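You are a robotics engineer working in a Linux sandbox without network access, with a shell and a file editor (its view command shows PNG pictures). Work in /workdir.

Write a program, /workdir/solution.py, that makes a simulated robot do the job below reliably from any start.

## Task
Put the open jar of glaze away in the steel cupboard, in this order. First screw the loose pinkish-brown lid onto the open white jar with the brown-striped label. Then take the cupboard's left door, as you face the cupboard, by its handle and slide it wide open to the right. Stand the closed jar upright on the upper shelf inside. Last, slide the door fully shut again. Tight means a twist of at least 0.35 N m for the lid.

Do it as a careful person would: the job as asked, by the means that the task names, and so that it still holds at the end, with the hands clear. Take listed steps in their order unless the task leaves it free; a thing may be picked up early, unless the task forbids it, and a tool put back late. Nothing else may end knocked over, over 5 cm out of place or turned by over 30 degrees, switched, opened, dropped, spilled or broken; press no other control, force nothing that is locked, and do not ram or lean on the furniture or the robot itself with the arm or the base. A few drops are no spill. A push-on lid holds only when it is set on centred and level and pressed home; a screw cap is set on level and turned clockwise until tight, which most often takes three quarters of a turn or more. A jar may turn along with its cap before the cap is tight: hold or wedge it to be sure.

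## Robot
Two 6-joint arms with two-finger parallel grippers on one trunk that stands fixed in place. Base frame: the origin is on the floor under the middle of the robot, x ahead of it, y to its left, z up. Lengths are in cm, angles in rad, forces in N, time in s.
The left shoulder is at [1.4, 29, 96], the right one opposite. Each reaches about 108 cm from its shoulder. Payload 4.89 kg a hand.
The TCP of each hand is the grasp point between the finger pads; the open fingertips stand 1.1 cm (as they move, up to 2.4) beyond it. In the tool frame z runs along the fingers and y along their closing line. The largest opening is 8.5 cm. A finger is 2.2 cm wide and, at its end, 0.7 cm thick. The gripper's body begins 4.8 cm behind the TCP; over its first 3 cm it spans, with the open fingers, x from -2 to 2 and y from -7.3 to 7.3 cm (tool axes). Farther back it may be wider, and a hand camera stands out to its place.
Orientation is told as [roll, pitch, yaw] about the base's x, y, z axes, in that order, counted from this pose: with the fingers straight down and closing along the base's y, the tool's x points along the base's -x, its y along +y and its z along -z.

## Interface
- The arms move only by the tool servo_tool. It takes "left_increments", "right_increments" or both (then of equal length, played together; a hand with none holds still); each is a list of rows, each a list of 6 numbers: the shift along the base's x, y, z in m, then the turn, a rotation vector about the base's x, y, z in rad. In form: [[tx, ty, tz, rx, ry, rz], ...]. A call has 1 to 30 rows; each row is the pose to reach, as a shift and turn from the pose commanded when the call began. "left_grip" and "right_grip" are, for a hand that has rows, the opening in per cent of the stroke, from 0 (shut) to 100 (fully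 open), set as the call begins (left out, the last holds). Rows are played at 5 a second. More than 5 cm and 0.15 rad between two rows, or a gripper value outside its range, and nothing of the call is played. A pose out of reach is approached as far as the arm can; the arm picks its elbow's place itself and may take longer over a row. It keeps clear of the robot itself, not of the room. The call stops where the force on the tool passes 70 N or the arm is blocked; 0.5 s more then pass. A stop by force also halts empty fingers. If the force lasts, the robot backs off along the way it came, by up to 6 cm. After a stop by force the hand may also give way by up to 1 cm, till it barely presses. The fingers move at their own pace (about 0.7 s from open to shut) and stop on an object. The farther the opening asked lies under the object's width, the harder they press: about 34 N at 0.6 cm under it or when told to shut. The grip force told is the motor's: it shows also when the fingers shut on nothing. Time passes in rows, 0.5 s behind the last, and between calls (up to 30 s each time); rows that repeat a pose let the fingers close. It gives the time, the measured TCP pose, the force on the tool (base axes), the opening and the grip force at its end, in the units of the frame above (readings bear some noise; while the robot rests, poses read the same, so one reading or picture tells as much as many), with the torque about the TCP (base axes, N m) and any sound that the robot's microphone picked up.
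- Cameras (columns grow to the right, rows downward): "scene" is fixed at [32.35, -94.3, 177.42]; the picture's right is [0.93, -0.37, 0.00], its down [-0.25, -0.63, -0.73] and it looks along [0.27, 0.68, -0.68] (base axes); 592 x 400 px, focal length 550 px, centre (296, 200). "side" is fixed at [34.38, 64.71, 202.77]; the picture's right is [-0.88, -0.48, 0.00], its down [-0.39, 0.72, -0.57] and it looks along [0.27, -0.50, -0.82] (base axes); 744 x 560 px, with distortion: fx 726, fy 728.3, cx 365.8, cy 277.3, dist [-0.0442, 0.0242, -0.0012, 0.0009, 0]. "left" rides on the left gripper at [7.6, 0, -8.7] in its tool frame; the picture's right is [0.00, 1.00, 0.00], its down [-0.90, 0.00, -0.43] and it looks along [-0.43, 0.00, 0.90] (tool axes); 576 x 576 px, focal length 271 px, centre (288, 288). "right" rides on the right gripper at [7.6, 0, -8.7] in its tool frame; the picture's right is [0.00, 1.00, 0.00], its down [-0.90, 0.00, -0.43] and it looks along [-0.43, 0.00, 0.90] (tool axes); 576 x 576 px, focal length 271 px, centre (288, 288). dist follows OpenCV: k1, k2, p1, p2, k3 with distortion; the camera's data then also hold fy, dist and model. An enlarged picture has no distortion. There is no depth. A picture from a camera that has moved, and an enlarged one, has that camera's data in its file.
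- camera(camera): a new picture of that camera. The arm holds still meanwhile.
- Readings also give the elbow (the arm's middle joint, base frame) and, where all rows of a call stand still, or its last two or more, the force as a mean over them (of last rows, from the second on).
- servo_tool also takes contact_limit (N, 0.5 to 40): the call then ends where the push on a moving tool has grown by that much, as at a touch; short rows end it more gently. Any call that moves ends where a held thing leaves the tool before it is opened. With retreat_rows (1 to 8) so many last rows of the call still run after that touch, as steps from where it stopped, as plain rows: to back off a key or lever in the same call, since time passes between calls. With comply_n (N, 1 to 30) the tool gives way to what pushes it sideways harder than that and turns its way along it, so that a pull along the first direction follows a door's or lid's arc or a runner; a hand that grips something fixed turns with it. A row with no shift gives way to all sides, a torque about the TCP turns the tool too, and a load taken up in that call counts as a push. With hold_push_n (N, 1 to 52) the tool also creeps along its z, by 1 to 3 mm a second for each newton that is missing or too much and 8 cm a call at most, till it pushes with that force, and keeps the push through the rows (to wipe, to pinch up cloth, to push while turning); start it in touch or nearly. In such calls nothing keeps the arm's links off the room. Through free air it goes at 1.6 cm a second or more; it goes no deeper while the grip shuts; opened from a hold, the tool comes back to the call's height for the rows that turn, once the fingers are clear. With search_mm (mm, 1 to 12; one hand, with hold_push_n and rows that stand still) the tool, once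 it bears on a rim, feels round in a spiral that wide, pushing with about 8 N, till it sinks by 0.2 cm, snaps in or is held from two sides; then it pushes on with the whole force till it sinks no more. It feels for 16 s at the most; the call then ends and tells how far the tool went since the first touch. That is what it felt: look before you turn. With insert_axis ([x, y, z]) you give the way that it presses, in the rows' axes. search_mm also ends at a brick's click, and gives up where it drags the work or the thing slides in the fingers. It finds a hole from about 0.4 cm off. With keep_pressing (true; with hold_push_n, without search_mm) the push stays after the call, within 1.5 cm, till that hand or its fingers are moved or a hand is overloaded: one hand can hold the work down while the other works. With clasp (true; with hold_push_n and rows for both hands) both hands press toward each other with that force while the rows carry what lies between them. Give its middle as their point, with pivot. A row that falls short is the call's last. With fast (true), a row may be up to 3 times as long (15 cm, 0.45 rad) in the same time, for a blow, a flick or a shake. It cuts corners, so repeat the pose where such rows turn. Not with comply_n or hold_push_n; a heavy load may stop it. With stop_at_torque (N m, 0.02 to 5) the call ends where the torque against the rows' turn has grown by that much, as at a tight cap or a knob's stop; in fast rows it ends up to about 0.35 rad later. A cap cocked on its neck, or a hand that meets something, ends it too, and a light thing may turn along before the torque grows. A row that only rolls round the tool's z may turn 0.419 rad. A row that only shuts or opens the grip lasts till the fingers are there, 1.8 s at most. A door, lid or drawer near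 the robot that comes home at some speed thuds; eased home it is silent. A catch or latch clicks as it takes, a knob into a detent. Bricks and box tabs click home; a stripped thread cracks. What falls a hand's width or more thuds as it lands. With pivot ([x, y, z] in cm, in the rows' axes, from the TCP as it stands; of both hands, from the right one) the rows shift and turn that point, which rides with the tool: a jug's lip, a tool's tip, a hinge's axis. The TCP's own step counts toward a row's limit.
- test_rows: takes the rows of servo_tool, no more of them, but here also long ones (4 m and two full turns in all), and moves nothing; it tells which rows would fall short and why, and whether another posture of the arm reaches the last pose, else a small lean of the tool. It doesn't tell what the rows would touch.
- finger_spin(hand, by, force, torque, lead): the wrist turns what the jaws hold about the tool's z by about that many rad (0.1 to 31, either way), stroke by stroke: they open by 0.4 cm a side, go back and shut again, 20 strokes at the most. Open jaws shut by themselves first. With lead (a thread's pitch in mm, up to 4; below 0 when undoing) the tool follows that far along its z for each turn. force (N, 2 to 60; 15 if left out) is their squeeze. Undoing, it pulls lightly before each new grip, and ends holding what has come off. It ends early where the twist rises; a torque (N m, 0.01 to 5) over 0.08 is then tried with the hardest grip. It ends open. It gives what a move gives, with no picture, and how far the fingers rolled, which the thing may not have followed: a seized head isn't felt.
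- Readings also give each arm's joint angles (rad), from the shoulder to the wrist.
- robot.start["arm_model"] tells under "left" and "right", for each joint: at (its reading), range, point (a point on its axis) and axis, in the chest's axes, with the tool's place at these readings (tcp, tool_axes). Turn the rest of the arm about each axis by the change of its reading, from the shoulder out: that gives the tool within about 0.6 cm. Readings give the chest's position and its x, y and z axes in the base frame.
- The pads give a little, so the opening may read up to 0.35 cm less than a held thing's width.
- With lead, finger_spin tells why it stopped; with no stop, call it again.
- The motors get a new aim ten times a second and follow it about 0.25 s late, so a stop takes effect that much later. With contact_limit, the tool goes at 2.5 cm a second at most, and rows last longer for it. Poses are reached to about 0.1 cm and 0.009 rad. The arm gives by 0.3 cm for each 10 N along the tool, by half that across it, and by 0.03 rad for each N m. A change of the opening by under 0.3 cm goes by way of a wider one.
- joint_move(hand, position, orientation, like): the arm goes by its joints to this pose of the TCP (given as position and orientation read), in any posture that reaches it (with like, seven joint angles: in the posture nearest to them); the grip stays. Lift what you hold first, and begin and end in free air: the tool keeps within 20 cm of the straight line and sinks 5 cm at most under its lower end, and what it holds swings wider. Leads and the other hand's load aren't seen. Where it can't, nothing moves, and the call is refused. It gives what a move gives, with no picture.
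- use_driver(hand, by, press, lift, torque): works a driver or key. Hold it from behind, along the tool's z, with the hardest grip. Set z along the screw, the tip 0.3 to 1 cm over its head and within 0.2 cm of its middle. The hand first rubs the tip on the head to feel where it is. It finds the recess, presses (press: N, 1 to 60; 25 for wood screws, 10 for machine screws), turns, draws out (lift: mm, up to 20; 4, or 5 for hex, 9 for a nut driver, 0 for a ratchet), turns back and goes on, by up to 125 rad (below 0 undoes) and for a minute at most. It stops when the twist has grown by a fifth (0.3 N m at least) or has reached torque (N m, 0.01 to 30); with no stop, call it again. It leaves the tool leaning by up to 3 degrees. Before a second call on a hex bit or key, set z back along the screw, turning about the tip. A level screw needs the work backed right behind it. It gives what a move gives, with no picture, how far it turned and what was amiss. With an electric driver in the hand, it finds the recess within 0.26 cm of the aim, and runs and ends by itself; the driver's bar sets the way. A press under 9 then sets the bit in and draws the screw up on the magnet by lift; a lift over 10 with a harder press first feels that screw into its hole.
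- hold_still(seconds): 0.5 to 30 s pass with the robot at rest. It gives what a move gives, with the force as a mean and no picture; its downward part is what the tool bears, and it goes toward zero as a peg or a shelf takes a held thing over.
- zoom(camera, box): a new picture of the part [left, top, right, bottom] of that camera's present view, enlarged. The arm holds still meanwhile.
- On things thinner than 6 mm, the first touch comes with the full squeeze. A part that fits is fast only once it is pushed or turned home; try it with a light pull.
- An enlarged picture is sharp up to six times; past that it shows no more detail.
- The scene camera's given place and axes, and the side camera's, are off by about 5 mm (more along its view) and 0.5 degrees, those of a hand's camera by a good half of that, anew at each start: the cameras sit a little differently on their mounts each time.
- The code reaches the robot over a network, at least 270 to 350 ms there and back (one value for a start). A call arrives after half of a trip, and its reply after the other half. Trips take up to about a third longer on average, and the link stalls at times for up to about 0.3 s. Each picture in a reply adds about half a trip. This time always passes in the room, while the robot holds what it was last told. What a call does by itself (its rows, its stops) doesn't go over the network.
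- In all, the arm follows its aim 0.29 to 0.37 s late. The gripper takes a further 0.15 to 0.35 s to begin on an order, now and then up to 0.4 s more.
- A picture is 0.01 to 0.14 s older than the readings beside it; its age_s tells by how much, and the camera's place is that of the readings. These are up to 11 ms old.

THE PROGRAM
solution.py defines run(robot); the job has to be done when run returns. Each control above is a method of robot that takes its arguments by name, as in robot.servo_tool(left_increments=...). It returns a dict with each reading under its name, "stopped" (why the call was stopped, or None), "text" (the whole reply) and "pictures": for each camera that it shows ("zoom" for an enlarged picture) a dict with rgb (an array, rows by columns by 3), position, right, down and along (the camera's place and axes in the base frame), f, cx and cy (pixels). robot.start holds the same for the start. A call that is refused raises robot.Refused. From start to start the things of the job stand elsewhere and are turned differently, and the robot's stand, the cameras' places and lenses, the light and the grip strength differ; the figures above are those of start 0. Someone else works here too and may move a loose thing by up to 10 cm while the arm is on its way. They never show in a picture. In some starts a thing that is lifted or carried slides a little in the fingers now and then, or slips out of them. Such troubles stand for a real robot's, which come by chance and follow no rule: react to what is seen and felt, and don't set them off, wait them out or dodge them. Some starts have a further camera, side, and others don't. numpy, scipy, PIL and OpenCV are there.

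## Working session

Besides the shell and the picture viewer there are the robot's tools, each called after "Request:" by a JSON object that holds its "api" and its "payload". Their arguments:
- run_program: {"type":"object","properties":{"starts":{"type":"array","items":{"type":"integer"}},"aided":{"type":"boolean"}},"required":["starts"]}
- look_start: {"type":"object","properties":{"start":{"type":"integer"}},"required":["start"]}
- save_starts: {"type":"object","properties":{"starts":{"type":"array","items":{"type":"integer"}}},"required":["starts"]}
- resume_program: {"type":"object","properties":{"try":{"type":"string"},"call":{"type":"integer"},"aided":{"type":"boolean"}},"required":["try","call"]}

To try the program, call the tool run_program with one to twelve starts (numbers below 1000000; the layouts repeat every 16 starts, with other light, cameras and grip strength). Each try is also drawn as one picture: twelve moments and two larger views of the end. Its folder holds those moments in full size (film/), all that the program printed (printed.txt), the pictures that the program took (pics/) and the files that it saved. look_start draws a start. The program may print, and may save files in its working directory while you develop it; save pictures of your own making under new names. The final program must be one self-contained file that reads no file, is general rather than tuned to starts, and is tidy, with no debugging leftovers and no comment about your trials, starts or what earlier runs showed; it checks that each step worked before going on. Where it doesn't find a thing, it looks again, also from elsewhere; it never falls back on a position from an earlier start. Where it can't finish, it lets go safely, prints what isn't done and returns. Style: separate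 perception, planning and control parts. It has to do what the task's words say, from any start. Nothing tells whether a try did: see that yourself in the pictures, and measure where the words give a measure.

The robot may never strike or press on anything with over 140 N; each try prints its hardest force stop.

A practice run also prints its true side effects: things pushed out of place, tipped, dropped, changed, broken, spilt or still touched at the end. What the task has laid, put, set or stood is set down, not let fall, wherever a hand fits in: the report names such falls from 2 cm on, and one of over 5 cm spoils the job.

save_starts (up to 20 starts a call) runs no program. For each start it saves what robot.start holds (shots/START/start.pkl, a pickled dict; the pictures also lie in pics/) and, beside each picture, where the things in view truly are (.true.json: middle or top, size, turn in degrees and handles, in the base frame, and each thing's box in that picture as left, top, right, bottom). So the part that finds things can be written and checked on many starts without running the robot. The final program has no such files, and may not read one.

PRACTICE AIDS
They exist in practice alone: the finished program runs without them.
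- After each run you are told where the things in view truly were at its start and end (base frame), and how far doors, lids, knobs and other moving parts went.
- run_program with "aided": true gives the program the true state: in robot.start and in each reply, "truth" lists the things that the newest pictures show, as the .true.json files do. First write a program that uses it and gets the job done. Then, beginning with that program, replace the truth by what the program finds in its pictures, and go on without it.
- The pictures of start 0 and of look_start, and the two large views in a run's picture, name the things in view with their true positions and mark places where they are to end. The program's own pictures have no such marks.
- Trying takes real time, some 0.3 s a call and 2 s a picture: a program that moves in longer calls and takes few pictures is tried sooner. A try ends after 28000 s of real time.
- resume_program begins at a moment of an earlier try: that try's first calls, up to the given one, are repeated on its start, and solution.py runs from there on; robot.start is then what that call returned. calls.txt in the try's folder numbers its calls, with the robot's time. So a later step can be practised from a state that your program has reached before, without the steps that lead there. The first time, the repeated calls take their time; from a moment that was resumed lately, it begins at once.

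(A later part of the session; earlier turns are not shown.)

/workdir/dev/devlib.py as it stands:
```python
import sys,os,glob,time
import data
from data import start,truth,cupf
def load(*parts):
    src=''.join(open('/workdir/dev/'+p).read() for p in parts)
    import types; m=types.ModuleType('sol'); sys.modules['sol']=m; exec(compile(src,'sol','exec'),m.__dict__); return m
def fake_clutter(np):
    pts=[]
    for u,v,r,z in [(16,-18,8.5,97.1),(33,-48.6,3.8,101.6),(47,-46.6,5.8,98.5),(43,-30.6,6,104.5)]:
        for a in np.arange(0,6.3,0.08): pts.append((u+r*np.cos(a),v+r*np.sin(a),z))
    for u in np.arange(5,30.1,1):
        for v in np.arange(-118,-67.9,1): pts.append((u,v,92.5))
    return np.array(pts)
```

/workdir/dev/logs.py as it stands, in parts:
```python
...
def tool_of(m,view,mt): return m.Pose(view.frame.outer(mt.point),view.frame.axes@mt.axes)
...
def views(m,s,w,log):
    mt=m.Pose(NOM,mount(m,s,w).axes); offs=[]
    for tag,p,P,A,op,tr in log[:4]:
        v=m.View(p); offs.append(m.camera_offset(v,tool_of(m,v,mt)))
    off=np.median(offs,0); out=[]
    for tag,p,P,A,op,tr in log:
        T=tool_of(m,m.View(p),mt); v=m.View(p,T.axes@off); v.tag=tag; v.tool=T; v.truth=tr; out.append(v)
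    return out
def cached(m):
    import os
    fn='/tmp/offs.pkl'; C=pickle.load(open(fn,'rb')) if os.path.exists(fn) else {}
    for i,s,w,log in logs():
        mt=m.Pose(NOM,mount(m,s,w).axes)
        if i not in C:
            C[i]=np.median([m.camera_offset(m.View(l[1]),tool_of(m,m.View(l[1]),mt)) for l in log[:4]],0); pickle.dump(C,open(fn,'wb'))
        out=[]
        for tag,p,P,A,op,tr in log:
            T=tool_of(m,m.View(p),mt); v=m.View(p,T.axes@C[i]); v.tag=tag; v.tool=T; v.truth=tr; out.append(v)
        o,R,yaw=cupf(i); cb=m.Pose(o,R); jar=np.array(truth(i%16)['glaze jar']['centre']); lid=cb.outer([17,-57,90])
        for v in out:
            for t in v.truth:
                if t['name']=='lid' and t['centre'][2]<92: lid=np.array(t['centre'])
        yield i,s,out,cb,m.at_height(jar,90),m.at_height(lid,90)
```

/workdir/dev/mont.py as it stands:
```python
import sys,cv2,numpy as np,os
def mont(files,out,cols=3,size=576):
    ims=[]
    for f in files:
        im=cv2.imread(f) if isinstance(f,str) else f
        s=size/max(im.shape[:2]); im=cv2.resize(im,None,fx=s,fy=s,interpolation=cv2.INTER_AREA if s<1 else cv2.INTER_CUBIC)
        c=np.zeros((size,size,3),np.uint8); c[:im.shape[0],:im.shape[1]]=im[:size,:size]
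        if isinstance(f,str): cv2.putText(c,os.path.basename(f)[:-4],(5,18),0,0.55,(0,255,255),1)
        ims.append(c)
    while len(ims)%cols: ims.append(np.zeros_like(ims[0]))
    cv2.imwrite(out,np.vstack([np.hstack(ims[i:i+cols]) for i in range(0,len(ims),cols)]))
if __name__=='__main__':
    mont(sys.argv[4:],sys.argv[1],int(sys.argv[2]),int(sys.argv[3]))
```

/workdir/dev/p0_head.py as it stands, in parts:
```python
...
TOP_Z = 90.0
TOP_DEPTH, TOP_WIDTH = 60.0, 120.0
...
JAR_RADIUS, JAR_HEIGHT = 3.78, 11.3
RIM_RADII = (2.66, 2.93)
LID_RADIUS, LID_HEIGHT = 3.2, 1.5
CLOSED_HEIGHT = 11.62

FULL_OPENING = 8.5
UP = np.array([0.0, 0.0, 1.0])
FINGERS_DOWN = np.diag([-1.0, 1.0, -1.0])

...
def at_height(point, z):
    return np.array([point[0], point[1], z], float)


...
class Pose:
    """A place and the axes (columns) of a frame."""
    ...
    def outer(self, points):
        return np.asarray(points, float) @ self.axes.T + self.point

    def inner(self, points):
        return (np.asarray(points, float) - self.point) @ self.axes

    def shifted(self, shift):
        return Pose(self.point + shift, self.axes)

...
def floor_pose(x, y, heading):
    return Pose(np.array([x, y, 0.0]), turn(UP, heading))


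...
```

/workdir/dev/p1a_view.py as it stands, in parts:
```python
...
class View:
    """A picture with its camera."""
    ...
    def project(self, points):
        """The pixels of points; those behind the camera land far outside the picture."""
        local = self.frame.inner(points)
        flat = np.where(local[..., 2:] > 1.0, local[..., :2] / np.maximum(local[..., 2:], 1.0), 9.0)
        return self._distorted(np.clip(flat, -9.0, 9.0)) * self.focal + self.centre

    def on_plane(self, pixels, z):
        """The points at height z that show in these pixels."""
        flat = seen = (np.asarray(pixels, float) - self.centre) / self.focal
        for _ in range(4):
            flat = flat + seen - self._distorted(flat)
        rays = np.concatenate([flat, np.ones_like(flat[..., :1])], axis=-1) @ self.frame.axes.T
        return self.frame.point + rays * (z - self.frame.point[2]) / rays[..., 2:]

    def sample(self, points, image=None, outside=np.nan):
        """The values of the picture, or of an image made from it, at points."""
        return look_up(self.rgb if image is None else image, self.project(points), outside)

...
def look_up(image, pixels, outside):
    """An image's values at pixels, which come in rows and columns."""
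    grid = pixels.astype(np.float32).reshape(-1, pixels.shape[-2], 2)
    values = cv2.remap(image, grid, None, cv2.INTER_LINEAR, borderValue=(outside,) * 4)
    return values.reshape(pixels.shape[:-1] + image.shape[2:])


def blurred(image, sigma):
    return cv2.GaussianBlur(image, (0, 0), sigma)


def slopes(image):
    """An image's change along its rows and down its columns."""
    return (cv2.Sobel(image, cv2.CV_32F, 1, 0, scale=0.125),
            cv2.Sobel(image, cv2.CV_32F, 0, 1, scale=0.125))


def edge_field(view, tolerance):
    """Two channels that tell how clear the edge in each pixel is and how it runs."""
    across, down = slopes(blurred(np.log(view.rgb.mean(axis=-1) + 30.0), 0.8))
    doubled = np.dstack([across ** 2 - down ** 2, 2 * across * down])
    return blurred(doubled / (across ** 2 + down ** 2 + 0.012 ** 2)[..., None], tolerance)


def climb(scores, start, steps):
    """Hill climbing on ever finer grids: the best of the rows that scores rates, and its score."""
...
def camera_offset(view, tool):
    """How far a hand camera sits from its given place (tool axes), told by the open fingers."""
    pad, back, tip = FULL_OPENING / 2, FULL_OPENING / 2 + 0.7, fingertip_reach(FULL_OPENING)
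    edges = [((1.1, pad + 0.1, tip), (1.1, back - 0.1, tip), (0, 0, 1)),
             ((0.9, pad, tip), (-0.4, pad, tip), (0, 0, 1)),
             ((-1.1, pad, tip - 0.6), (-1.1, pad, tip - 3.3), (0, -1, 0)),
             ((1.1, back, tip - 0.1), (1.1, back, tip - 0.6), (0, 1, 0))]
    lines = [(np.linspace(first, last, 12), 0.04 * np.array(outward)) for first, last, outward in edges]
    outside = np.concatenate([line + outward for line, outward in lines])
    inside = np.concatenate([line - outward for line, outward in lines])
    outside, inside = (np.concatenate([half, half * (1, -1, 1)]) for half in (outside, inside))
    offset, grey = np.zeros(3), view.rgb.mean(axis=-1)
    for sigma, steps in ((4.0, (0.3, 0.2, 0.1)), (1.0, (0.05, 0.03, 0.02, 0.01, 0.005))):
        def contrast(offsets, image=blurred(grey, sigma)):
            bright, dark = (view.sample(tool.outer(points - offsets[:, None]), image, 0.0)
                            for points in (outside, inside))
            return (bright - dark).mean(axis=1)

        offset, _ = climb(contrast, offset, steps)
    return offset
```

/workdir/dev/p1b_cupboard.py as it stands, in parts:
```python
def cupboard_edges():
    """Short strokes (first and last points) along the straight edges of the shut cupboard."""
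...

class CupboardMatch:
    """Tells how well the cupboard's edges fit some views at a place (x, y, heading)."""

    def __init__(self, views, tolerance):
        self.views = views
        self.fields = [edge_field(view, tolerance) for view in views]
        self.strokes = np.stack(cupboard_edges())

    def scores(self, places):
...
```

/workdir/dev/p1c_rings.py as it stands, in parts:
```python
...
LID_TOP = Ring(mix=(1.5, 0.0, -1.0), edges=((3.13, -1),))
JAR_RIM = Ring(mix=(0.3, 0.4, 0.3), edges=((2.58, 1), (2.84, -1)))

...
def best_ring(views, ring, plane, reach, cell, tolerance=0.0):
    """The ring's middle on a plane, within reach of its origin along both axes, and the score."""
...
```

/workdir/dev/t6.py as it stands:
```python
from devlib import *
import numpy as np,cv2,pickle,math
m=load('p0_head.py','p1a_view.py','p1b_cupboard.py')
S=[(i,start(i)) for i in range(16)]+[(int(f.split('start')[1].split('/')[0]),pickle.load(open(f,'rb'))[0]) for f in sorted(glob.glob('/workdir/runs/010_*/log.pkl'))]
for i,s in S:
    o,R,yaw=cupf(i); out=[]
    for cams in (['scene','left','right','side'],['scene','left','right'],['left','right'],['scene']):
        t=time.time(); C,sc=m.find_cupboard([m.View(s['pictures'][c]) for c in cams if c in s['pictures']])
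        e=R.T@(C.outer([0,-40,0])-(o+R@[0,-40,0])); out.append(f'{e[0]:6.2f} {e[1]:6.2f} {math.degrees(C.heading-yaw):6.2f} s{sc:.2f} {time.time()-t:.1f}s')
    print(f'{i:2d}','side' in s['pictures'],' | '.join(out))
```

```bash
cd /workdir/dev; python3 - <<'E'
import re
s=open('logs.py').read()
s=s.replace("T=tool_of(m,m.View(p),mt); v=m.View(p,T.axes@C[i]); v.tag=tag;","T=tool_of(m,m.View(p),mt); v=m.View(p,T.axes@(C[i]+extra)+P-T.point); T=m.Pose(P,T.axes); v.opening=op; v.tag=tag;").replace("def cached(m):","def cached(m,extra=0):")
open('logs.py','w').write(s)
E
cat > t13.py <<'E'
from logs import *
m=load('p0_head.py','p1a_view.py','p1c_rings.py')
np.set_printoptions(precision=3,suppress=True,linewidth=200,sign=' ')
rows=[];rhs=[];prof={}
for i,s,vs,cb,jar,lid in cached(m):
    for name,ring,X,z in (('lid',m.LID_TOP,lid,91.5),('jar',m.JAR_RIM,jar,101.3)):
        X=m.at_height(X,z)
        for v in vs:
            if v.tag in (name,'survey') or (v.tag=='side' and name=='jar'):
                p,sc=m.best_ring([v],ring,m.Pose(X,np.eye(3)),(1,1),0.05)
                if sc<0.5: continue
                d=X-v.frame.point; w=20/np.linalg.norm(d); J=(np.eye(3)-np.outer(d,[0,0,1])/d[2])[:2]
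                dz=np.zeros((2,2)); dz[:,0 if name=='lid' else 1]=-J[:,2]
                rows.append(w*np.hstack([J@v.tool.axes,dz])); rhs.append(w*(X-p)[:2])
                if v.tag==name:
                    r=np.arange(2.2,3.6,0.02); a=np.arange(0,6.28,0.05); P=p+np.stack([r[:,None]*np.cos(a),r[:,None]*np.sin(a),0*r[:,None]*a],-1)
                    F=v.sample(P,np.log(v.rgb+20)@np.float32(ring.mix)); prof.setdefault(name,[]).append(np.nanmean(np.tanh(np.gradient(F,0.02,axis=0)/1.0),1))
A=np.vstack(rows); b=np.hstack(rhs)
for cols in (slice(0,3),slice(0,5)):
    x=np.linalg.lstsq(A[:,cols],b,rcond=None)[0]; print(x,(A[:,cols]@x-b).std(),b.std())
for k,p in prof.items(): p=np.mean(p,0); print(k,'min at',r[p.argmin()],'max at',r[p.argmax()]); print(p.round(2))
E
python3 t13.py
```

```text
[-0.07  -0.002 -0.229] 0.06214297435689813 0.09421065313383666
[-0.045  0.002 -0.245 -0.105 -0.031] 0.061106827407991 0.09421065313383666
lid min at 3.140000000000001 max at 3.5800000000000014
[-0.   -0.   -0.   -0.   -0.01 -0.01 -0.01 -0.01 -0.01 -0.01 -0.   -0.   -0.   -0.   -0.   -0.   -0.   -0.   -0.   -0.   -0.   -0.   -0.   -0.   -0.01 -0.01 -0.01 -0.01 -0.01 -0.01 -0.01 -0.01 -0.02
 -0.02 -0.04 -0.05 -0.07 -0.1  -0.13 -0.18 -0.25 -0.34 -0.47 -0.61 -0.74 -0.83 -0.89 -0.92 -0.91 -0.89 -0.84 -0.75 -0.62 -0.49 -0.37 -0.26 -0.18 -0.11 -0.05 -0.    0.04  0.08  0.11  0.14  0.17  0.19
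  0.21  0.23  0.24  0.25]
jar min at 2.8600000000000008 max at 2.6200000000000006
[ 0.15  0.15  0.15  0.14  0.13  0.12  0.12  0.11  0.1   0.08  0.05  0.01 -0.03 -0.04  0.01  0.14  0.33  0.51  0.65  0.77  0.84  0.87  0.83  0.76  0.69  0.57  0.43  0.25  0.02 -0.24 -0.47 -0.63 -0.72
 -0.74 -0.72 -0.65 -0.56 -0.45 -0.34 -0.24 -0.15 -0.11 -0.09 -0.08 -0.06 -0.05 -0.02  0.01  0.05  0.08  0.11  0.13  0.14  0.15  0.17  0.17  0.16  0.14  0.12  0.1   0.07  0.04  0.04  0.03  0.03  0.03
  0.02  0.03  0.03  0.03]
```

```bash
cd /workdir/dev; cat > t14.py <<'E'
from logs import *
from scipy import optimize
m=load('p0_head.py','p1a_view.py','p1c_rings.py')
np.set_printoptions(precision=3,suppress=True,linewidth=200,sign=' ')
V=[(vs[1],m.blurred(vs[1].rgb.mean(-1),1.0)) for i,s,vs,cb,jar,lid in cached(m,np.array([-0.07,0,-0.23]))]
def f(x):
    pad,back,tip,hw=x
    edges = [((hw, pad + 0.1, tip), (hw, back - 0.1, tip), (0, 0, 1)),((0.9, pad, tip), (-0.4, pad, tip), (0, 0, 1)),((-hw, pad, tip - 0.6), (-hw, pad, tip - 3.3), (0, -1, 0)),((hw, back, tip - 0.1), (hw, back, tip - 0.6), (0, 1, 0))]
    lines = [(np.linspace(a, b, 12), 0.04 * np.array(o)) for a,b,o in edges]
    out=np.concatenate([l+o for l,o in lines]); ins=np.concatenate([l-o for l,o in lines]); out,ins=(np.concatenate([h,h*(1,-1,1)]) for h in (out,ins))
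    return -np.mean([(v.sample(v.tool.outer(out),im,0)-v.sample(v.tool.outer(ins),im,0)).mean() for v,im in V])
for x0 in ([4.25,4.95,1.1,1.1],[4.3,5.0,1.2,1.1]):
    r=optimize.minimize(f,x0,method='Nelder-Mead',options=dict(initial_simplex=np.vstack([x0,x0+0.08*np.eye(4)]))); print(r.x,r.fun)
V=[(vs[1],m.blurred(vs[1].rgb.mean(-1),1.0)) for i,s,vs,cb,jar,lid in cached(m)]; print(f([4.25,4.95,1.1,1.1]))
E
python3 t14.py
```

```text
[ 4.178  4.973  0.976  0.955] -55.26898193359375
[ 4.182  4.977  0.978  0.952] -55.158199310302734
-41.71506
```

```bash
cd /workdir/dev; python3 - <<'E'
s=open('p1a_view.py').read()
a=s.index('    pad, back, tip = FULL'); b=s.index('    lines = [(np.linspace(first')
s=s[:a]+'''    side, pad, back, tip = FINGER_OUTLINE
    edges = [((side, pad + 0.1, tip), (side, back - 0.1, tip), (0, 0, 1)),
             ((0.9, pad, tip), (-0.4, pad, tip), (0, 0, 1)),
             ((-side, pad, tip - 0.6), (-side, pad, tip - 3.3), (0, -1, 0)),
             ((side, back, tip - 0.1), (side, back, tip - 0.6), (0, 1, 0))]
'''+s[b:]
open('p1a_view.py','w').write(s)
s=open('p0_head.py').read()
s=s.replace("FULL_OPENING = 8.5\n","FULL_OPENING = 8.5\nFINGER_OUTLINE = (0.955, 4.18, 4.97, 0.98)\n").replace("RIM_RADII = (2.66, 2.93)\n","")
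open('p0_head.py','w').write(s)
s=open('p1c_rings.py').read()
s=s.replace("((2.58, 1), (2.84, -1))","((2.61, 1), (2.86, -1))")
open('p1c_rings.py','w').write(s)
E
rm /tmp/offs.pkl; python3 t13.py | head -2; python3 t11.py; python3 -c "
import pickle,numpy as np
C=np.array(list(pickle.load(open('/tmp/offs.pkl','rb')).values())); print(C.mean(0),C.std(0))"
```

```text
[-0.005 -0.004 -0.013] 0.061746655191110465 0.061734721162127554
[ 0.02   0.001 -0.028 -0.107 -0.029] 0.06069890189681895 0.061734721162127554
16 lid [-0.23  0.15] 0.86/0.58 [ 0.07  0.02] 0.94 (0.87/0.44) [ 0.05  0.09] 0.93 (0.85/0.39) jar [-0.18  0.02] 0.72/0.14 [ 0.   -0.08] 0.66 (0.50/0.21) [ 0.02  0.07] 0.77 (0.70/0.20) [ 0.01  0.15] 0.84 (0.73/0.23)
19 lid [-0.09  0.26] 0.84/0.59 [-0.    0.07] 0.91 (0.88/0.38) [-0.01  0.09] 0.93 (0.83/0.42) jar [-0.11  0.13] 0.62/0.20 [-0.04  0.02] 0.81 (0.70/0.17) [-0.02  0.04] 0.76 (0.74/0.20) [-0.    0.14] 0.82 (0.63/0.20)
20 lid [ 0.25 -0.07] 0.82/0.62 [-0.07 -0.08] 0.92 (0.88/0.41) [-0.03  0.02] 0.93 (0.84/0.40) jar [ 0.19 -0.12] 0.66/0.17 [-0.08 -0.05] 0.50 (0.43/0.20) [-0.02  0.05] 0.83 (0.67/0.16) [-0.03  0.05] 0.89 (0.74/0.18)
27 lid [-0.11 -0.15] 0.75/0.56 [-0.01 -0.09] 0.92 (0.85/0.40) [ 0.01 -0.04] 0.91 (0.83/0.40) jar [-0.07 -0.06] 0.58/0.08 [ 0.   -0.05] 0.80 (0.69/0.18) [ 0.02  0.06] 0.87 (0.72/0.16) [-0.    0.01] 0.77 (0.63/0.13)
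28 lid [ 0.11 -0.01] 0.78/0.61 [-0.03 -0.01] 0.92 (0.85/0.40) [-0.08  0.02] 0.90 (0.81/0.39) jar [-0.01 -0.1 ] 0.45/0.09 [-0.07 -0.09] 0.78 (0.62/0.20) [ 0.03  0.05] 0.83 (0.78/0.15) [-0.02  0.1 ] 0.85 (0.69/0.16)
29 lid [ 0.09 -0.14] 0.83/0.62 [-0.06 -0.08] 0.94 (0.88/0.40) [-0.1  -0.09] 0.93 (0.85/0.40) jar [ 0.1  -0.11] 0.68/0.18 [-0.03 -0.05] 0.55 (0.51/0.24) [-0.02 -0.01] 0.85 (0.72/0.18) [-0.03 -0.08] 0.86 (0.69/0.18)
33 lid [-0.22  0.03] 0.79/0.52 [ 0.08 -0.09] 0.94 (0.89/0.38) [ 0.09  0.06] 0.92 (0.81/0.45) jar [-0.11 -0.02] 0.69/0.15 [ 0.   -0.05] 0.62 (0.49/0.21) [ 0.07  0.06] 0.81 (0.70/0.16) [ 0.01  0.1 ] 0.80 (0.65/0.18)
34 lid [-0.05  0.07] 0.87/0.62 [-0.05  0.01] 0.96 (0.88/0.43) [-0.07 -0.  ] 0.93 (0.83/0.43) jar [ 0.04  0.04] 0.66/0.18 [-0.02  0.02] 0.84 (0.74/0.19) [-0.03  0.06] 0.87 (0.76/0.18) [-0.03  0.03] 0.89 (0.72/0.24)
38 lid [-0.17 -0.04] 0.85/0.54 [ 0.06 -0.08] 0.94 (0.88/0.43) [-0.   -0.04] 0.93 (0.85/0.44) jar [-0.07 -0.15] 0.67/0.15 [ 0.06 -0.1 ] 0.51 (0.48/0.19) [ 0.05  0.02] 0.83 (0.73/0.18) [ 0.  0.] 0.85 (0.72/0.20)
46 lid [-0.15  0.1 ] 0.87/0.62 [ 0.02 -0.  ] 0.95 (0.89/0.42) [-0.03  0.01] 0.94 (0.86/0.42) jar [-0.23 -0.05] 0.69/0.12 [ 0.   -0.05] 0.68 (0.60/0.19) [-0.02  0.05] 0.79 (0.72/0.18) [-0.01  0.07] 0.87 (0.74/0.24)
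47 lid [-0.45  0.25] 0.83/0.62 [ 0.18  0.  ] 0.93 (0.87/0.40) [ 0.14  0.11] 0.91 (0.83/0.41) jar [-0.3  -0.02] 0.71/0.13 [ 0.08 -0.05] 0.74 (0.62/0.22) [ 0.07  0.09] 0.87 (0.73/0.18) [ 0.04  0.2 ] 0.70 (0.62/0.26)
56 lid [ 0.22  0.14] 0.73/0.59 [-0.1  -0.06] 0.92 (0.87/0.38) [-0.06 -0.04] 0.89 (0.82/0.38) jar [ 0.08 -0.04] 0.59/0.09 [-0.08 -0.05] 0.57 (0.52/0.18) [-0.01  0.02] 0.85 (0.70/0.17) [-0.02  0.08] 0.79 (0.68/0.19)
lid [ 0.   -0.01] [ 0.07  0.06]
jar [-0. -0.] [ 0.04  0.06]
0.2599349021911621
[-0.045625   -0.014375    0.03708333] [0.24330649 0.19419204 0.38771074]
```

```bash
cd /workdir/dev; cat > p1d_clutter.py <<'E'


def detail(view):
    """The fine pattern of a view in brightness and in colour."""
    logs = np.log(view.rgb + 20.0)
    mixes = np.dstack([logs.mean(axis=-1), 0.5 * (logs[..., 0] - logs[..., 2])])
    return blurred(mixes, 1.0) - blurred(mixes, 3.0)


def raised_points(views, cupboard):
    """Points (cupboard axes) above the top at which the first view's pattern shows in the others."""
    def window(first, second):
        return blurred((first * second).sum(axis=-1), 2.2)

    own, *others = map(detail, views)
    pixels = np.dstack(np.meshgrid(np.arange(own.shape[1]), np.arange(own.shape[0])))
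    heights = TOP_Z + np.arange(-6.0, 20.0, 0.4)
    energy = window(own, own)
    best, best_z = np.zeros_like(energy), np.zeros_like(energy)
    for z in heights:
        points = views[0].on_plane(pixels, z)
        seen = [view.sample(points, pattern, 0.0) for view, pattern in zip(views[1:], others)]
        matches = np.sort([2 * window(own, other) / (energy + window(other, other) + 1e-4)
                           for other in seen], axis=0)
        match = 0.2 * matches[0] + 0.8 * matches[1:].mean(axis=0)
        best_z[match > best] = z
        best = np.maximum(best, match)
    sure = (best > 0.7) & (best_z > TOP_Z + 1.3) & (best_z < heights[-2])
    points = cupboard.inner(views[0].on_plane(pixels[sure], best_z[sure, None]))
    on_top = (points[:, :2] > (1.0, 1.0 - TOP_WIDTH)) & (points[:, :2] < (TOP_DEPTH - 2.0, -1.0))
    return points[on_top.all(axis=1)]
E
cat > t15.py <<'E'
from logs import *
from mont import mont
m=load('p0_head.py','p1a_view.py','p1c_rings.py','p1d_clutter.py')
ims=[]
for i,s,vs,cb,jar,lid in cached(m):
    t=time.time(); P=m.raised_points([vs[1],vs[0],vs[2],vs[3]],cb); print(i,len(P),round(time.time()-t,1))
    pickle.dump(P,open(f'/tmp/pts{i}.pkl','wb'))
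    g=np.stack(np.meshgrid(-np.arange(0,120,.2),60-np.arange(0,60,.2))[::-1],-1); im=vs[1].sample(cb.outer(np.dstack([g,90+0*g[...,0]])),outside=0)[...,::-1].astype(np.uint8)//2
    P=P[np.argsort(P[:,2])]; col=cv2.applyColorMap(np.clip((P[:,2]-90)*255/18,0,255).astype(np.uint8)[:,None],cv2.COLORMAP_JET)[:,0]
    im[((60-P[:,0])*5).astype(int),(-P[:,1]*5).astype(int)]=col
    ims.append(im)
cv2.imwrite('/workdir/view/m.png',np.vstack([np.hstack(ims[k:k+3]) for k in range(0,12,3)]))
E
python3 t15.py
```

```text
16 18201 7.9
19 16755 7.4
20 17135 7.1
27 18239 7.1
28 18961 7.6
29 19999 7.2
33 17974 7.3
34 16624 7.2
38 21648 7.1
46 17395 7.2
47 21224 7.2
56 20672 7.1
```

View /workdir/view/m.png

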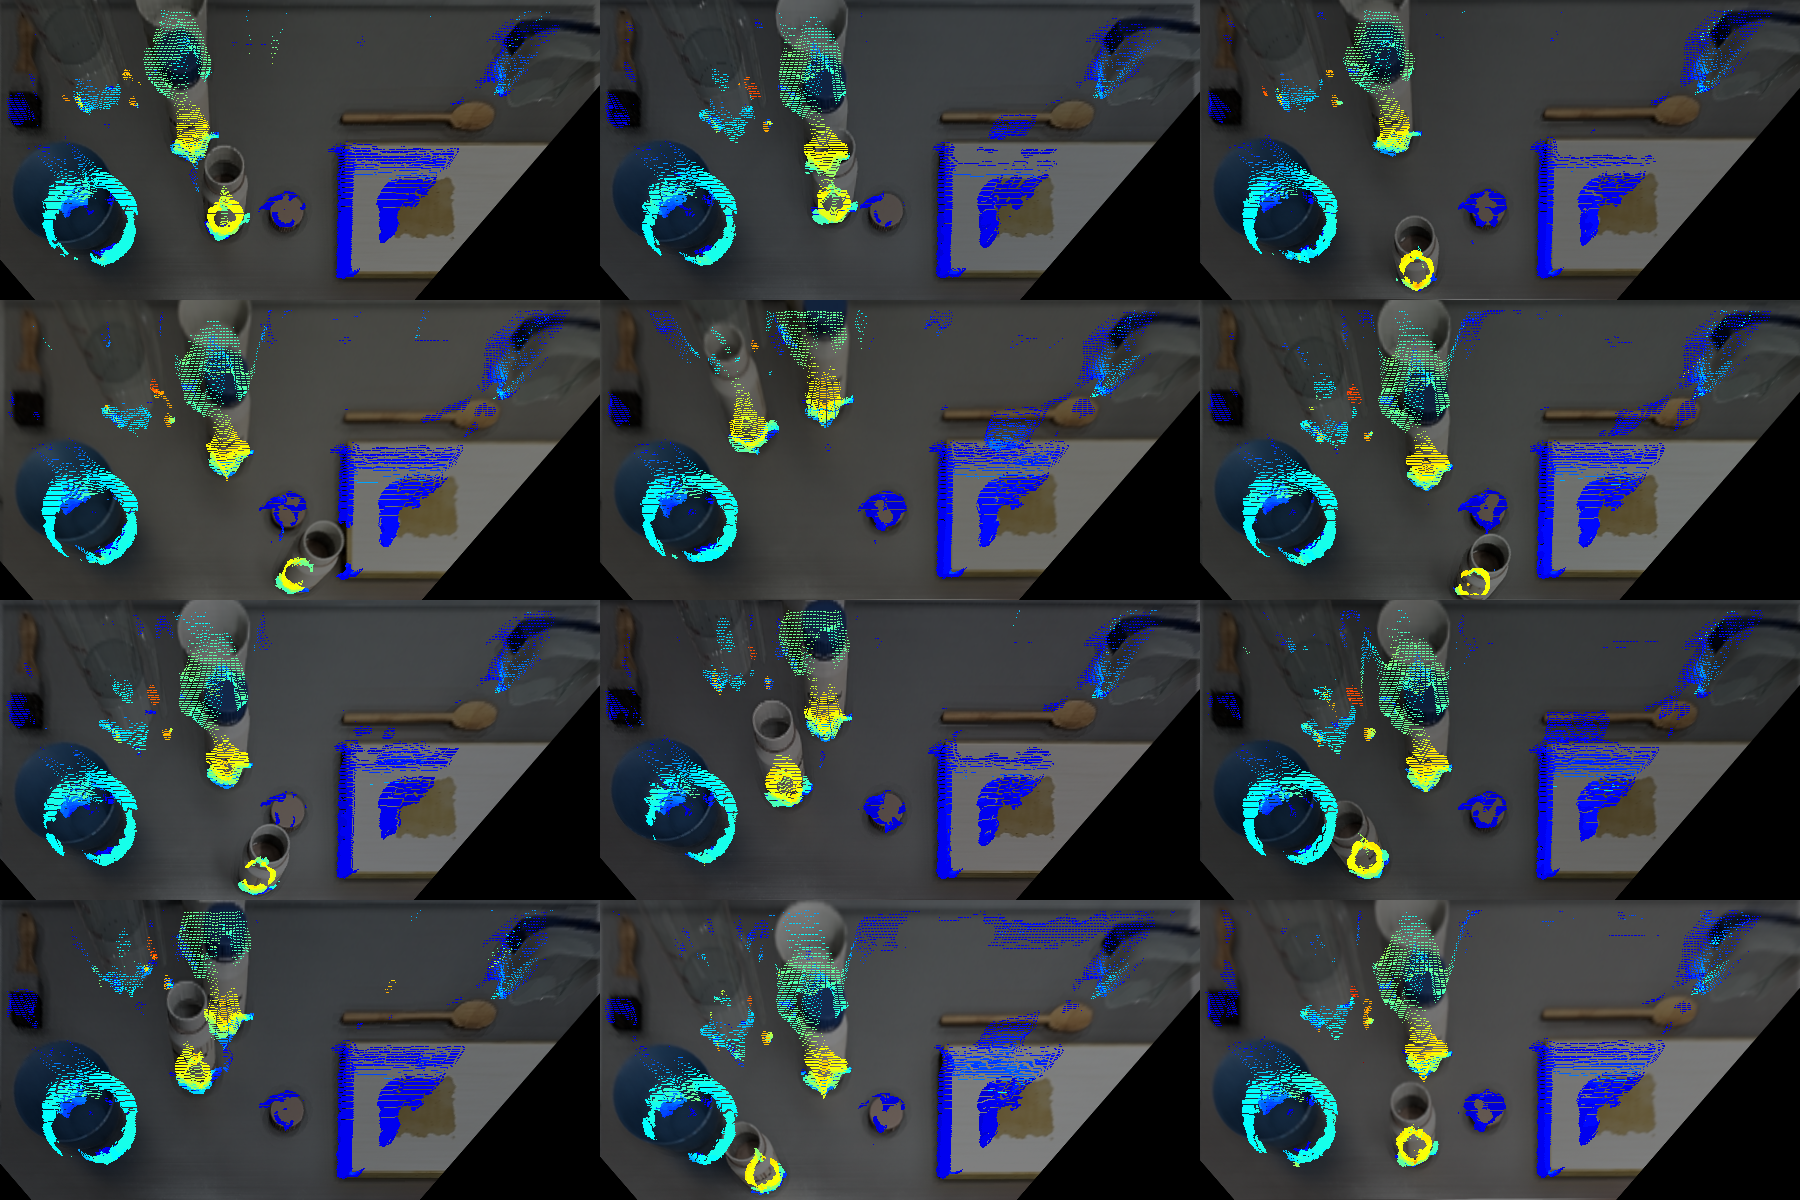

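```bash
cd /workdir/dev; cat > p1d_clutter.py <<'E'


def pattern(view):
    """The fine pattern of a view in brightness and in colour."""
    logs = np.log(view.rgb + 20.0)
    mixes = np.dstack([logs.mean(axis=-1), 0.5 * (logs[..., 0] - logs[..., 2])])
    return blurred(mixes, 1.0) - blurred(mixes, 3.0)


def raised_points(views, cupboard):
    """Points (cupboard axes) above the top at which the first view's edges show in the others."""
    def window(first, second):
        return blurred(first[..., 0] * second[..., 0] + first[..., 1] * second[..., 1], 2.2)

    own, *others = map(pattern, views)
    pixels = np.dstack(np.meshgrid(np.arange(own.shape[1]), np.arange(own.shape[0])))
    camera = views[0].frame.point
    rays = (views[0].on_plane(pixels, TOP_Z) - camera) / (TOP_Z - camera[2])
    heights = TOP_Z + np.arange(-6.0, 20.0, 0.5)
    energy = window(own, own)
    best, best_z = np.zeros_like(energy), np.zeros_like(energy)
    for z in heights:
        points = camera + rays * (z - camera[2])
        seen = [view.sample(points, image, 0.0) for view, image in zip(views[1:], others)]
        matches = [2 * window(own, other) / (energy + window(other, other) + 1e-4) for other in seen]
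        match = 1.2 * np.mean(matches, axis=0) - 0.2 * np.min(matches, axis=0)
        best_z[match > best] = z
        best = np.maximum(best, match)
    steepness = np.linalg.norm(np.dstack(slopes(own)), axis=-1)
    sure = ((steepness > 0.6 * cv2.dilate(steepness, np.ones((13, 13))))
            & (best > 0.7) & (best_z > TOP_Z + 1.7) & (best_z < heights[-2]))
    points = cupboard.inner(camera + rays[sure] * (best_z[sure, None] - camera[2]))
    on_top = (points[:, :2] > (1.0, 1.0 - TOP_WIDTH)) & (points[:, :2] < (TOP_DEPTH - 2.0, -1.0))
    return points[on_top.all(axis=1)]
E
python3 - <<'E'
s=open('/workdir/dev/t15.py').read()
s=s.replace("    g=np.stack","    dj=np.linalg.norm(P[:,:2]-cb.inner(jar)[:2],axis=1); dl=np.linalg.norm(P[:,:2]-cb.inner(lid)[:2],axis=1); print(np.histogram(dj,np.arange(3.5,8.1,.5))[0],np.histogram(dl,np.arange(3,8.1,.5))[0])\n    g=np.stack")
open('/workdir/dev/t15.py','w').write(s)
E
python3 t15.py
```

```text
16 2242 2.9
[96 20  0  0  0  0  0  0  0] [0 0 0 0 0 0 0 0 0 0]
19 1772 3.0
[59  6  0  0  0  0  0  0 12] [ 1  0  0  0  0  0  0 15 14  0]
20 2093 3.0
[47  1  0  0  0  0  0  0  0] [0 0 0 0 0 0 0 0 0 0]
27 2532 3.0
[73  2  0  0  0  0  0  0  3] [3 2 3 2 2 0 0 0 0 0]
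28 2568 3.0
[66 25 12  3  0  0  0  0  0] [1 2 0 0 0 0 0 0 0 0]
29 2510 2.8
[10  0  0  0  0  0  0  0  0] [3 3 0 0 0 0 0 0 0 0]
33 2169 3.1
[106   1   0   0   0   0   0   0   0] [0 0 0 0 0 0 0 0 0 0]
34 1878 3.0
[65  4  0  0  0  0  0  0  0] [5 0 0 0 0 0 0 0 0 0]
38 2943 2.8
[162   2   0   0   0   0   0   0   7] [0 0 0 0 0 0 0 0 0 0]
46 2098 2.7
[78 29  0  0  0  0  0  2  5] [0 0 0 0 0 0 0 0 0 0]
47 2717 2.8
[156  26   1   0   0   0   0   0   0] [0 0 0 0 0 0 0 0 0 0]
56 2837 2.8
[152   4   0   0   0   0   0   0   0] [1 1 0 0 0 0 0 0 0 0]
```

View /workdir/view/m.png

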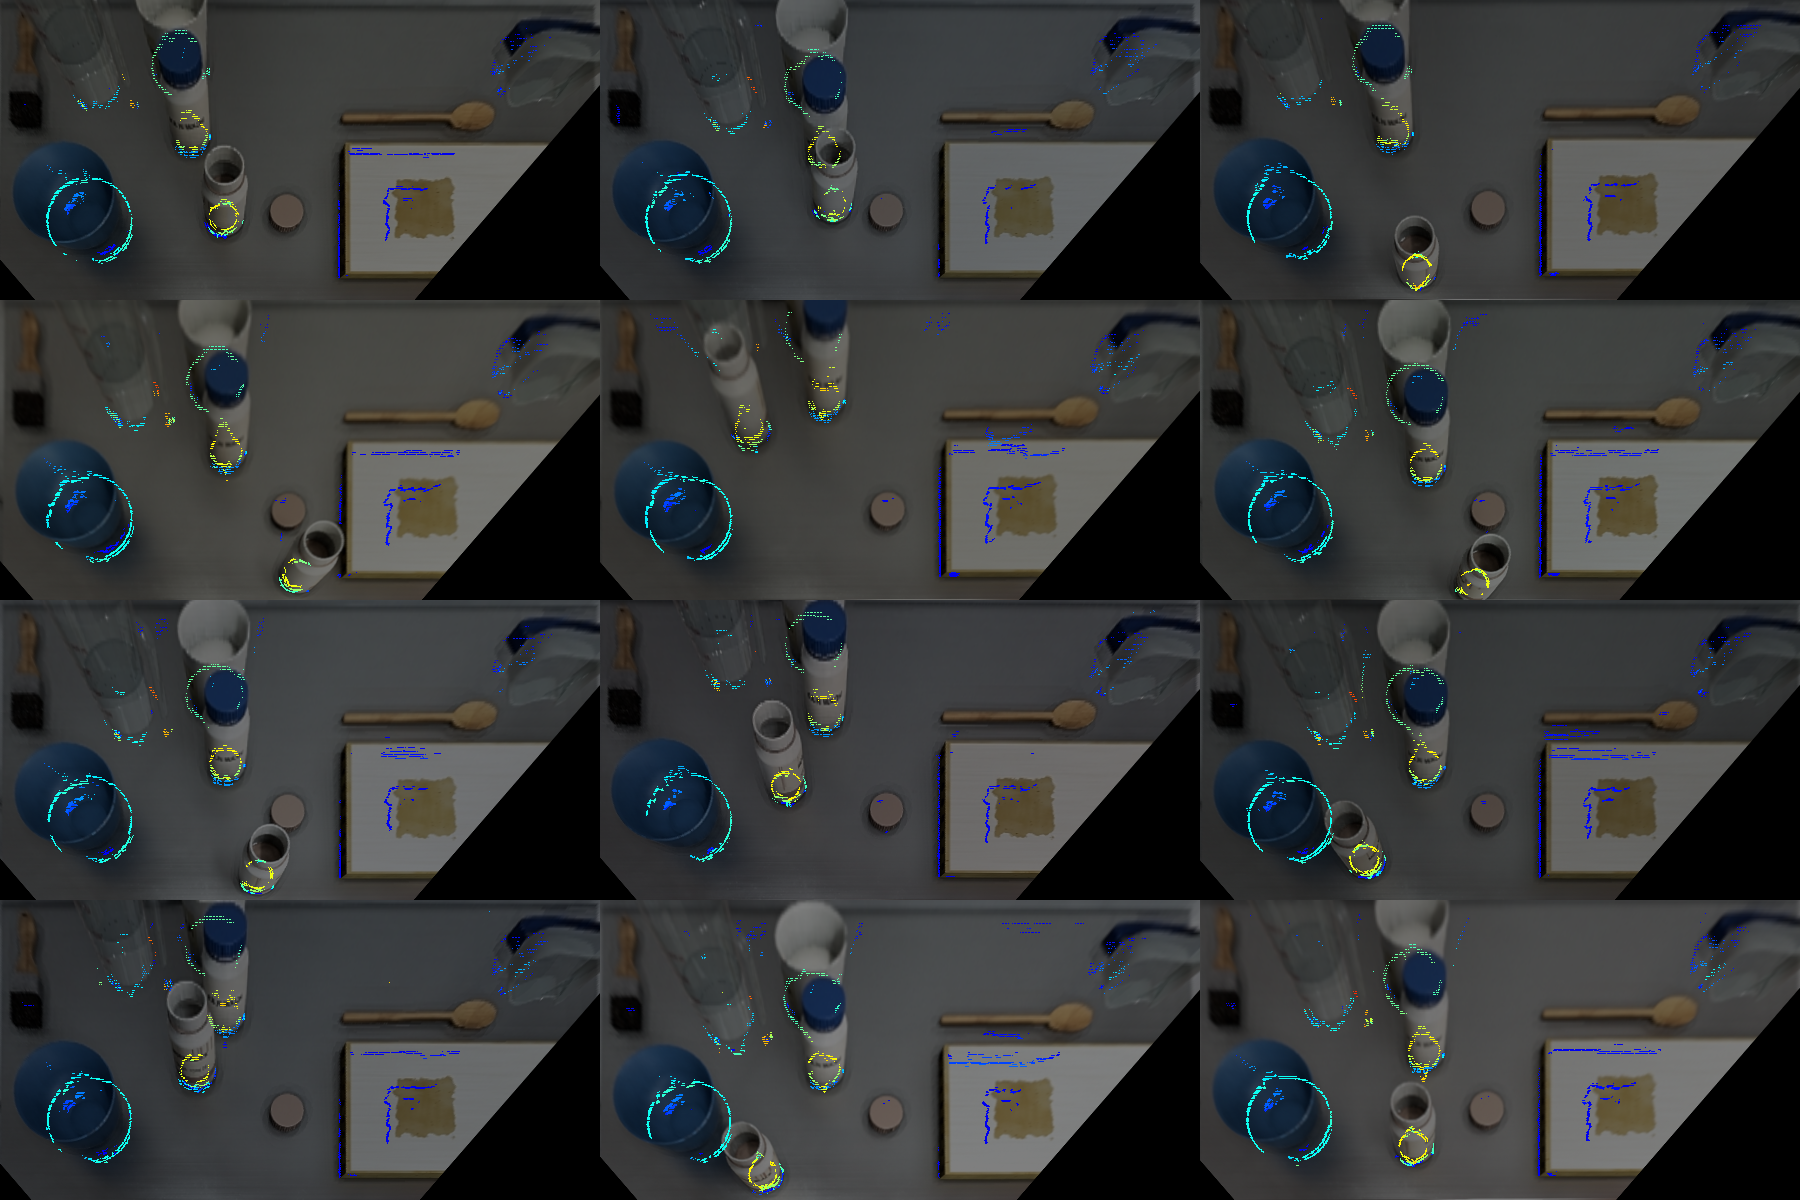

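```bash
cd /workdir/dev; python3 - <<'E'
s=open('p1b_cupboard.py').read()
a=s.index('class CupboardMatch')
s=s[:a]+'''def edge_scores(views, tolerance, strokes):
    """A function that tells how well the strokes fit the views with the cupboard at some places.

    A place is the middle of the front edge and, scaled to about as many cm, the heading.
    """
    fields = [edge_field(view, tolerance) for view in views]
    u, v, z = np.moveaxis(np.stack(strokes) + (0, TOP_WIDTH / 2, 0), -1, 0)

    def scores(places):
        x, y, heading = (places / (1, 1, TOP_DEPTH)).T[:, :, None, None]
        points = np.stack([x + u * np.cos(heading) - v * np.sin(heading),
                           y + u * np.sin(heading) + v * np.cos(heading), z + 0 * x], axis=-1)
        total = 0.0
        for view, edges in zip(views, fields):
            first, last = np.moveaxis(view.project(points), 1, 0)
            doubled = 2 * np.arctan2(*(last - first).T[::-1]).T
            seen = look_up(edges, (first + last) / 2, 0.0)
            total -= (seen[..., 0] * np.cos(doubled) + seen[..., 1] * np.sin(doubled)).mean(axis=1)
        return total / len(views)

    return scores


def front_guesses(view):
    """Rows of places that would put the top's front edge on a straight line in the view."""
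    grey = np.clip(1.5 * view.rgb.mean(axis=-1), 0, 255).astype(np.uint8)
    segments = cv2.createLineSegmentDetector().detect(grey)[0].reshape(-1, 2, 2)
    segments = segments[np.argsort(-np.linalg.norm(segments[:, 1] - segments[:, 0], axis=1))[:60]]
    for first, last in view.on_plane(segments, TOP_Z)[..., :2]:
        length, middle = np.linalg.norm(last - first), (first + last) / 2
        inward = (last - first)[::-1] * (1, -1) / length
        inward *= np.sign(inward @ middle)
        if 8.0 < length < 1.1 * TOP_WIDTH and 30.0 < inward @ middle < 120.0:
            slides = np.arange(-TOP_WIDTH / 2, TOP_WIDTH / 2, 2.0)[:, None] * inward[::-1] * (-1, 1)
            heading = math.atan2(inward[1], inward[0]) * TOP_DEPTH
            yield np.column_stack([middle + slides, np.full(len(slides), heading)])


def fit_cupboard(views, guess=None):
    """The cupboard's axes, near a guess or anywhere before the robot, and the score of the fit."""
    rough, fine = (edge_scores(views, tolerance, cupboard_edges()) for tolerance in (2.5, 1.0))
    if guess is None:
        rated = [(rough(places), places) for view in views for places in front_guesses(view)]
        rated.sort(key=lambda entry: -entry[0].max())
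        starts = [climb(rough, places[scores.argmax()], (1.5, 1.0))[0] for scores, places in rated[:12]]
    else:
        starts = [np.array([*guess.outer((0, -TOP_WIDTH / 2, 0))[:2], guess.heading * TOP_DEPTH])]
    fits = [climb(fine, climb(rough, start, (0.6, 0.4))[0], (0.3, 0.15, 0.05)) for start in starts]
    (x, y, heading), score = max(fits, key=lambda fit: fit[1], default=(np.zeros(3), 0.0))
    middle = floor_pose(x, y, heading / TOP_DEPTH)
    return middle.shifted(middle.axes[:, 1] * TOP_WIDTH / 2), score
'''
open('p1b_cupboard.py','w').write(s)
E
sed -i 's/m.find_cupboard/m.fit_cupboard/; s/,\[.scene.\])/)/' t6.py; python3 t6.py | awk '{print}' | cut -c1-130
cat > t16.py <<'E'
from logs import *
m=load('p0_head.py','p1a_view.py','p1b_cupboard.py')
def err(C,cb):
    e=cb.inner(C.outer([0,-9,0]))-[0,-9,0]; return f'{e[0]:6.2f} {e[1]:6.2f} {math.degrees(C.heading-cb.heading):6.2f}'
for i,s,vs,cb,jar,lid in cached(m):
    g=m.floor_pose(*(cb.point[:2]+np.random.uniform(-1.5,1.5,2)),cb.heading+np.random.uniform(-.02,.02)); out=[]
    for sel in (vs[:4],vs[:3],vs[:4]+[v for v in vs if v.tag=='door']):
        C,sc=m.fit_cupboard(sel,g); out.append(err(C,cb)+f' s{sc:.2f}')
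    print(i,' | '.join(out))
E
python3 t16.py
```

```text
 0 True   0.07   0.11   0.01 s0.41 2.0s |   0.11  -0.06   0.14 s0.35 1.2s |   0.03   0.08   0.04 s0.44 0.7s
 1 True  -0.01   0.44   0.15 s0.43 1.9s |  -0.12   0.45   0.20 s0.46 1.2s |  -0.39   0.28   0.46 s0.41 0.7s
 2 True   0.68  -0.17  -0.50 s0.39 1.9s |   1.03   0.12  -0.67 s0.32 1.3s |   0.00  -0.04  -0.23 s0.32 0.8s
 3 True  -0.51  -0.17  -0.22 s0.42 1.8s |  -0.71  -0.29  -0.15 s0.36 1.1s |  -0.49  -0.32  -0.14 s0.38 0.7s
 4 True  -0.13  -0.11  -0.07 s0.40 1.9s |  -0.28  -0.07   0.04 s0.42 1.2s |  -0.39  -0.25   0.13 s0.38 0.7s
 5 True  -0.20  -0.68   0.10 s0.39 1.9s |  -0.19  -0.28   0.05 s0.37 1.2s |  -0.20  -0.27   0.01 s0.38 0.7s
 6 True   0.07  -0.05   0.12 s0.35 1.9s |   0.07   0.07  -0.12 s0.32 1.1s |   0.13   0.02  -0.03 s0.37 0.7s
 7 True   0.00   0.47   0.13 s0.36 1.8s |  -0.16   0.25   0.38 s0.32 1.2s |  -0.08   0.41   0.32 s0.40 0.7s
 8 True  -0.53   0.25   0.02 s0.41 1.8s |  -0.40  -0.29   0.27 s0.39 1.2s |  -0.37  -0.61   0.50 s0.36 0.7s
 9 True   0.03  -0.28   0.06 s0.33 2.0s |   0.20  -0.29   0.01 s0.33 1.3s |   0.02  -0.27   0.05 s0.34 0.7s
10 True  -0.25  -0.13  -0.15 s0.40 1.9s |   0.68  -0.28   1.00 s0.33 1.2s |  -0.13   0.11  -0.37 s0.39 0.7s
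11 True  -0.35   0.11   0.20 s0.35 1.9s |  -0.29   0.25   0.20 s0.31 1.2s |  -0.25   0.15   0.18 s0.32 0.7s
12 True   0.26  -0.21  -0.08 s0.38 1.9s |   0.22  -0.52   0.13 s0.37 1.1s |   0.28  -0.46   0.05 s0.33 0.7s
13 True  -0.15   0.07   0.12 s0.45 1.9s |  -0.27   0.03   0.08 s0.39 1.2s |  -0.16  -0.01   0.14 s0.40 0.7s
14 True   0.01  -0.16   0.08 s0.31 1.9s |   2.09  -0.12  -0.45 s0.26 1.2s |   0.01  -0.21   0.08 s0.34 0.7s
15 True  -0.37   0.02   0.21 s0.42 2.0s |  -0.40  -0.33   0.39 s0.34 1.1s |  -0.05  -0.63   0.69 s0.38 0.7s
16 True  -0.08   0.11  -0.09 s0.33 2.0s |  -0.65   0.15  -0.06 s0.31 1.2s |  -0.69   0.19  -0.08 s0.42 0.7s
19 True  -0.06   0.18  -0.06 s0.41 2.0s |   0.06   0.01   0.10 s0.32 1.2s |   0.02  -0.15   0.38 s0.38 0.7s
20 True  -0.24  -0.22   0.15 s0.37 1.9s |  -0.16  -0.25   0.24 s0.37 1.3s |   0.07  -0.27   0.08 s0.37 0.8s
27 True   0.08  -0.78   0.00 s0.40 1.9s |  -0.05  -0.71  -0.09 s0.44 1.2s |  -0.15  -0.86  -0.00 s0.38 0.8s
28 True  -0.22  -0.63   0.23 s0.41 1.9s |  -0.14  -0.83   0.42 s0.40 1.2s |  -0.31  -0.71   0.30 s0.40 0.7s
29 True   0.23   0.30  -0.18 s0.40 2.0s |  -0.06   0.45  -0.12 s0.43 1.2s |  -0.21  -0.27   0.25 s0.38 0.8s
33 True  -0.48  -0.00  -0.09 s0.41 2.0s |  -0.36   0.01  -0.15 s0.45 1.3s |   0.58  -0.09   1.83 s0.37 0.8s
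34 True   0.89   0.27   0.08 s0.36 2.2s |   0.15   0.32  -0.01 s0.34 1.4s |   0.09   0.36  -0.23 s0.34 0.8s
38 True  -0.03   0.12  -0.09 s0.36 2.1s |  -0.02   0.20  -0.09 s0.35 1.3s |  -0.01   0.13  -0.09 s0.38 0.8s
46 True  -0.16  -0.16   0.16 s0.31 1.9s |  -0.30  -0.22   0.22 s0.27 1.3s |  -0.35  -0.13   0.25 s0.35 0.7s
47 True  -0.17   0.52  -0.38 s0.35 2.0s |  -0.19   0.03  -0.06 s0.32 1.3s |   0.07  -0.93   2.38 s0.31 0.8s
56 True   0.28   0.38   0.14 s0.37 2.0s |   0.17   0.33   0.33 s0.35 1.3s |   0.14   0.31   0.33 s0.40 0.8s
16  -0.30   0.09   0.06 s0.38 |  -0.30   0.14   0.06 s0.43 |  -0.30  -0.01   0.06 s0.32
19  -0.15   0.40   0.10 s0.39 |  -0.10   0.50   0.10 s0.45 |  -0.19   0.15   0.14 s0.33
20   0.32  -0.15  -0.23 s0.33 |   0.31  -0.15   0.05 s0.38 |   0.32  -0.05  -0.23 s0.28
27   0.09  -0.33  -0.23 s0.38 |   0.14  -0.23  -0.23 s0.43 |   0.13  -0.24  -0.28 s0.31
28   0.02  -0.20   0.19 s0.35 |   0.06  -0.10   0.14 s0.41 |   0.02  -0.20   0.19 s0.35
29   0.29  -0.27  -0.13 s0.35 |   0.29  -0.22  -0.13 s0.40 |   0.33  -0.17  -0.18 s0.29
33  -0.32  -0.14   0.06 s0.38 |  -0.32  -0.14   0.06 s0.44 |  -0.28  -0.09   0.01 s0.33
34   0.10   0.22  -0.05 s0.35 |   0.14   0.26  -0.05 s0.40 |   0.10   0.22  -0.05 s0.31
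38  -0.07  -0.12  -0.11 s0.39 |  -0.07  -0.07  -0.11 s0.44 |  -0.03   0.08  -0.16 s0.33
46  -0.18   0.02   0.02 s0.38 |  -0.13   0.07   0.02 s0.45 |  -0.18   0.02   0.02 s0.33
47  -0.62   0.06   0.16 s0.35 |  -0.87  -0.40   1.40 s0.33 |  -0.66  -0.14   0.21 s0.30
56   0.14   0.02   0.28 s0.34 |   0.19   0.12   0.24 s0.39 |   0.14   0.17   0.24 s0.30
```

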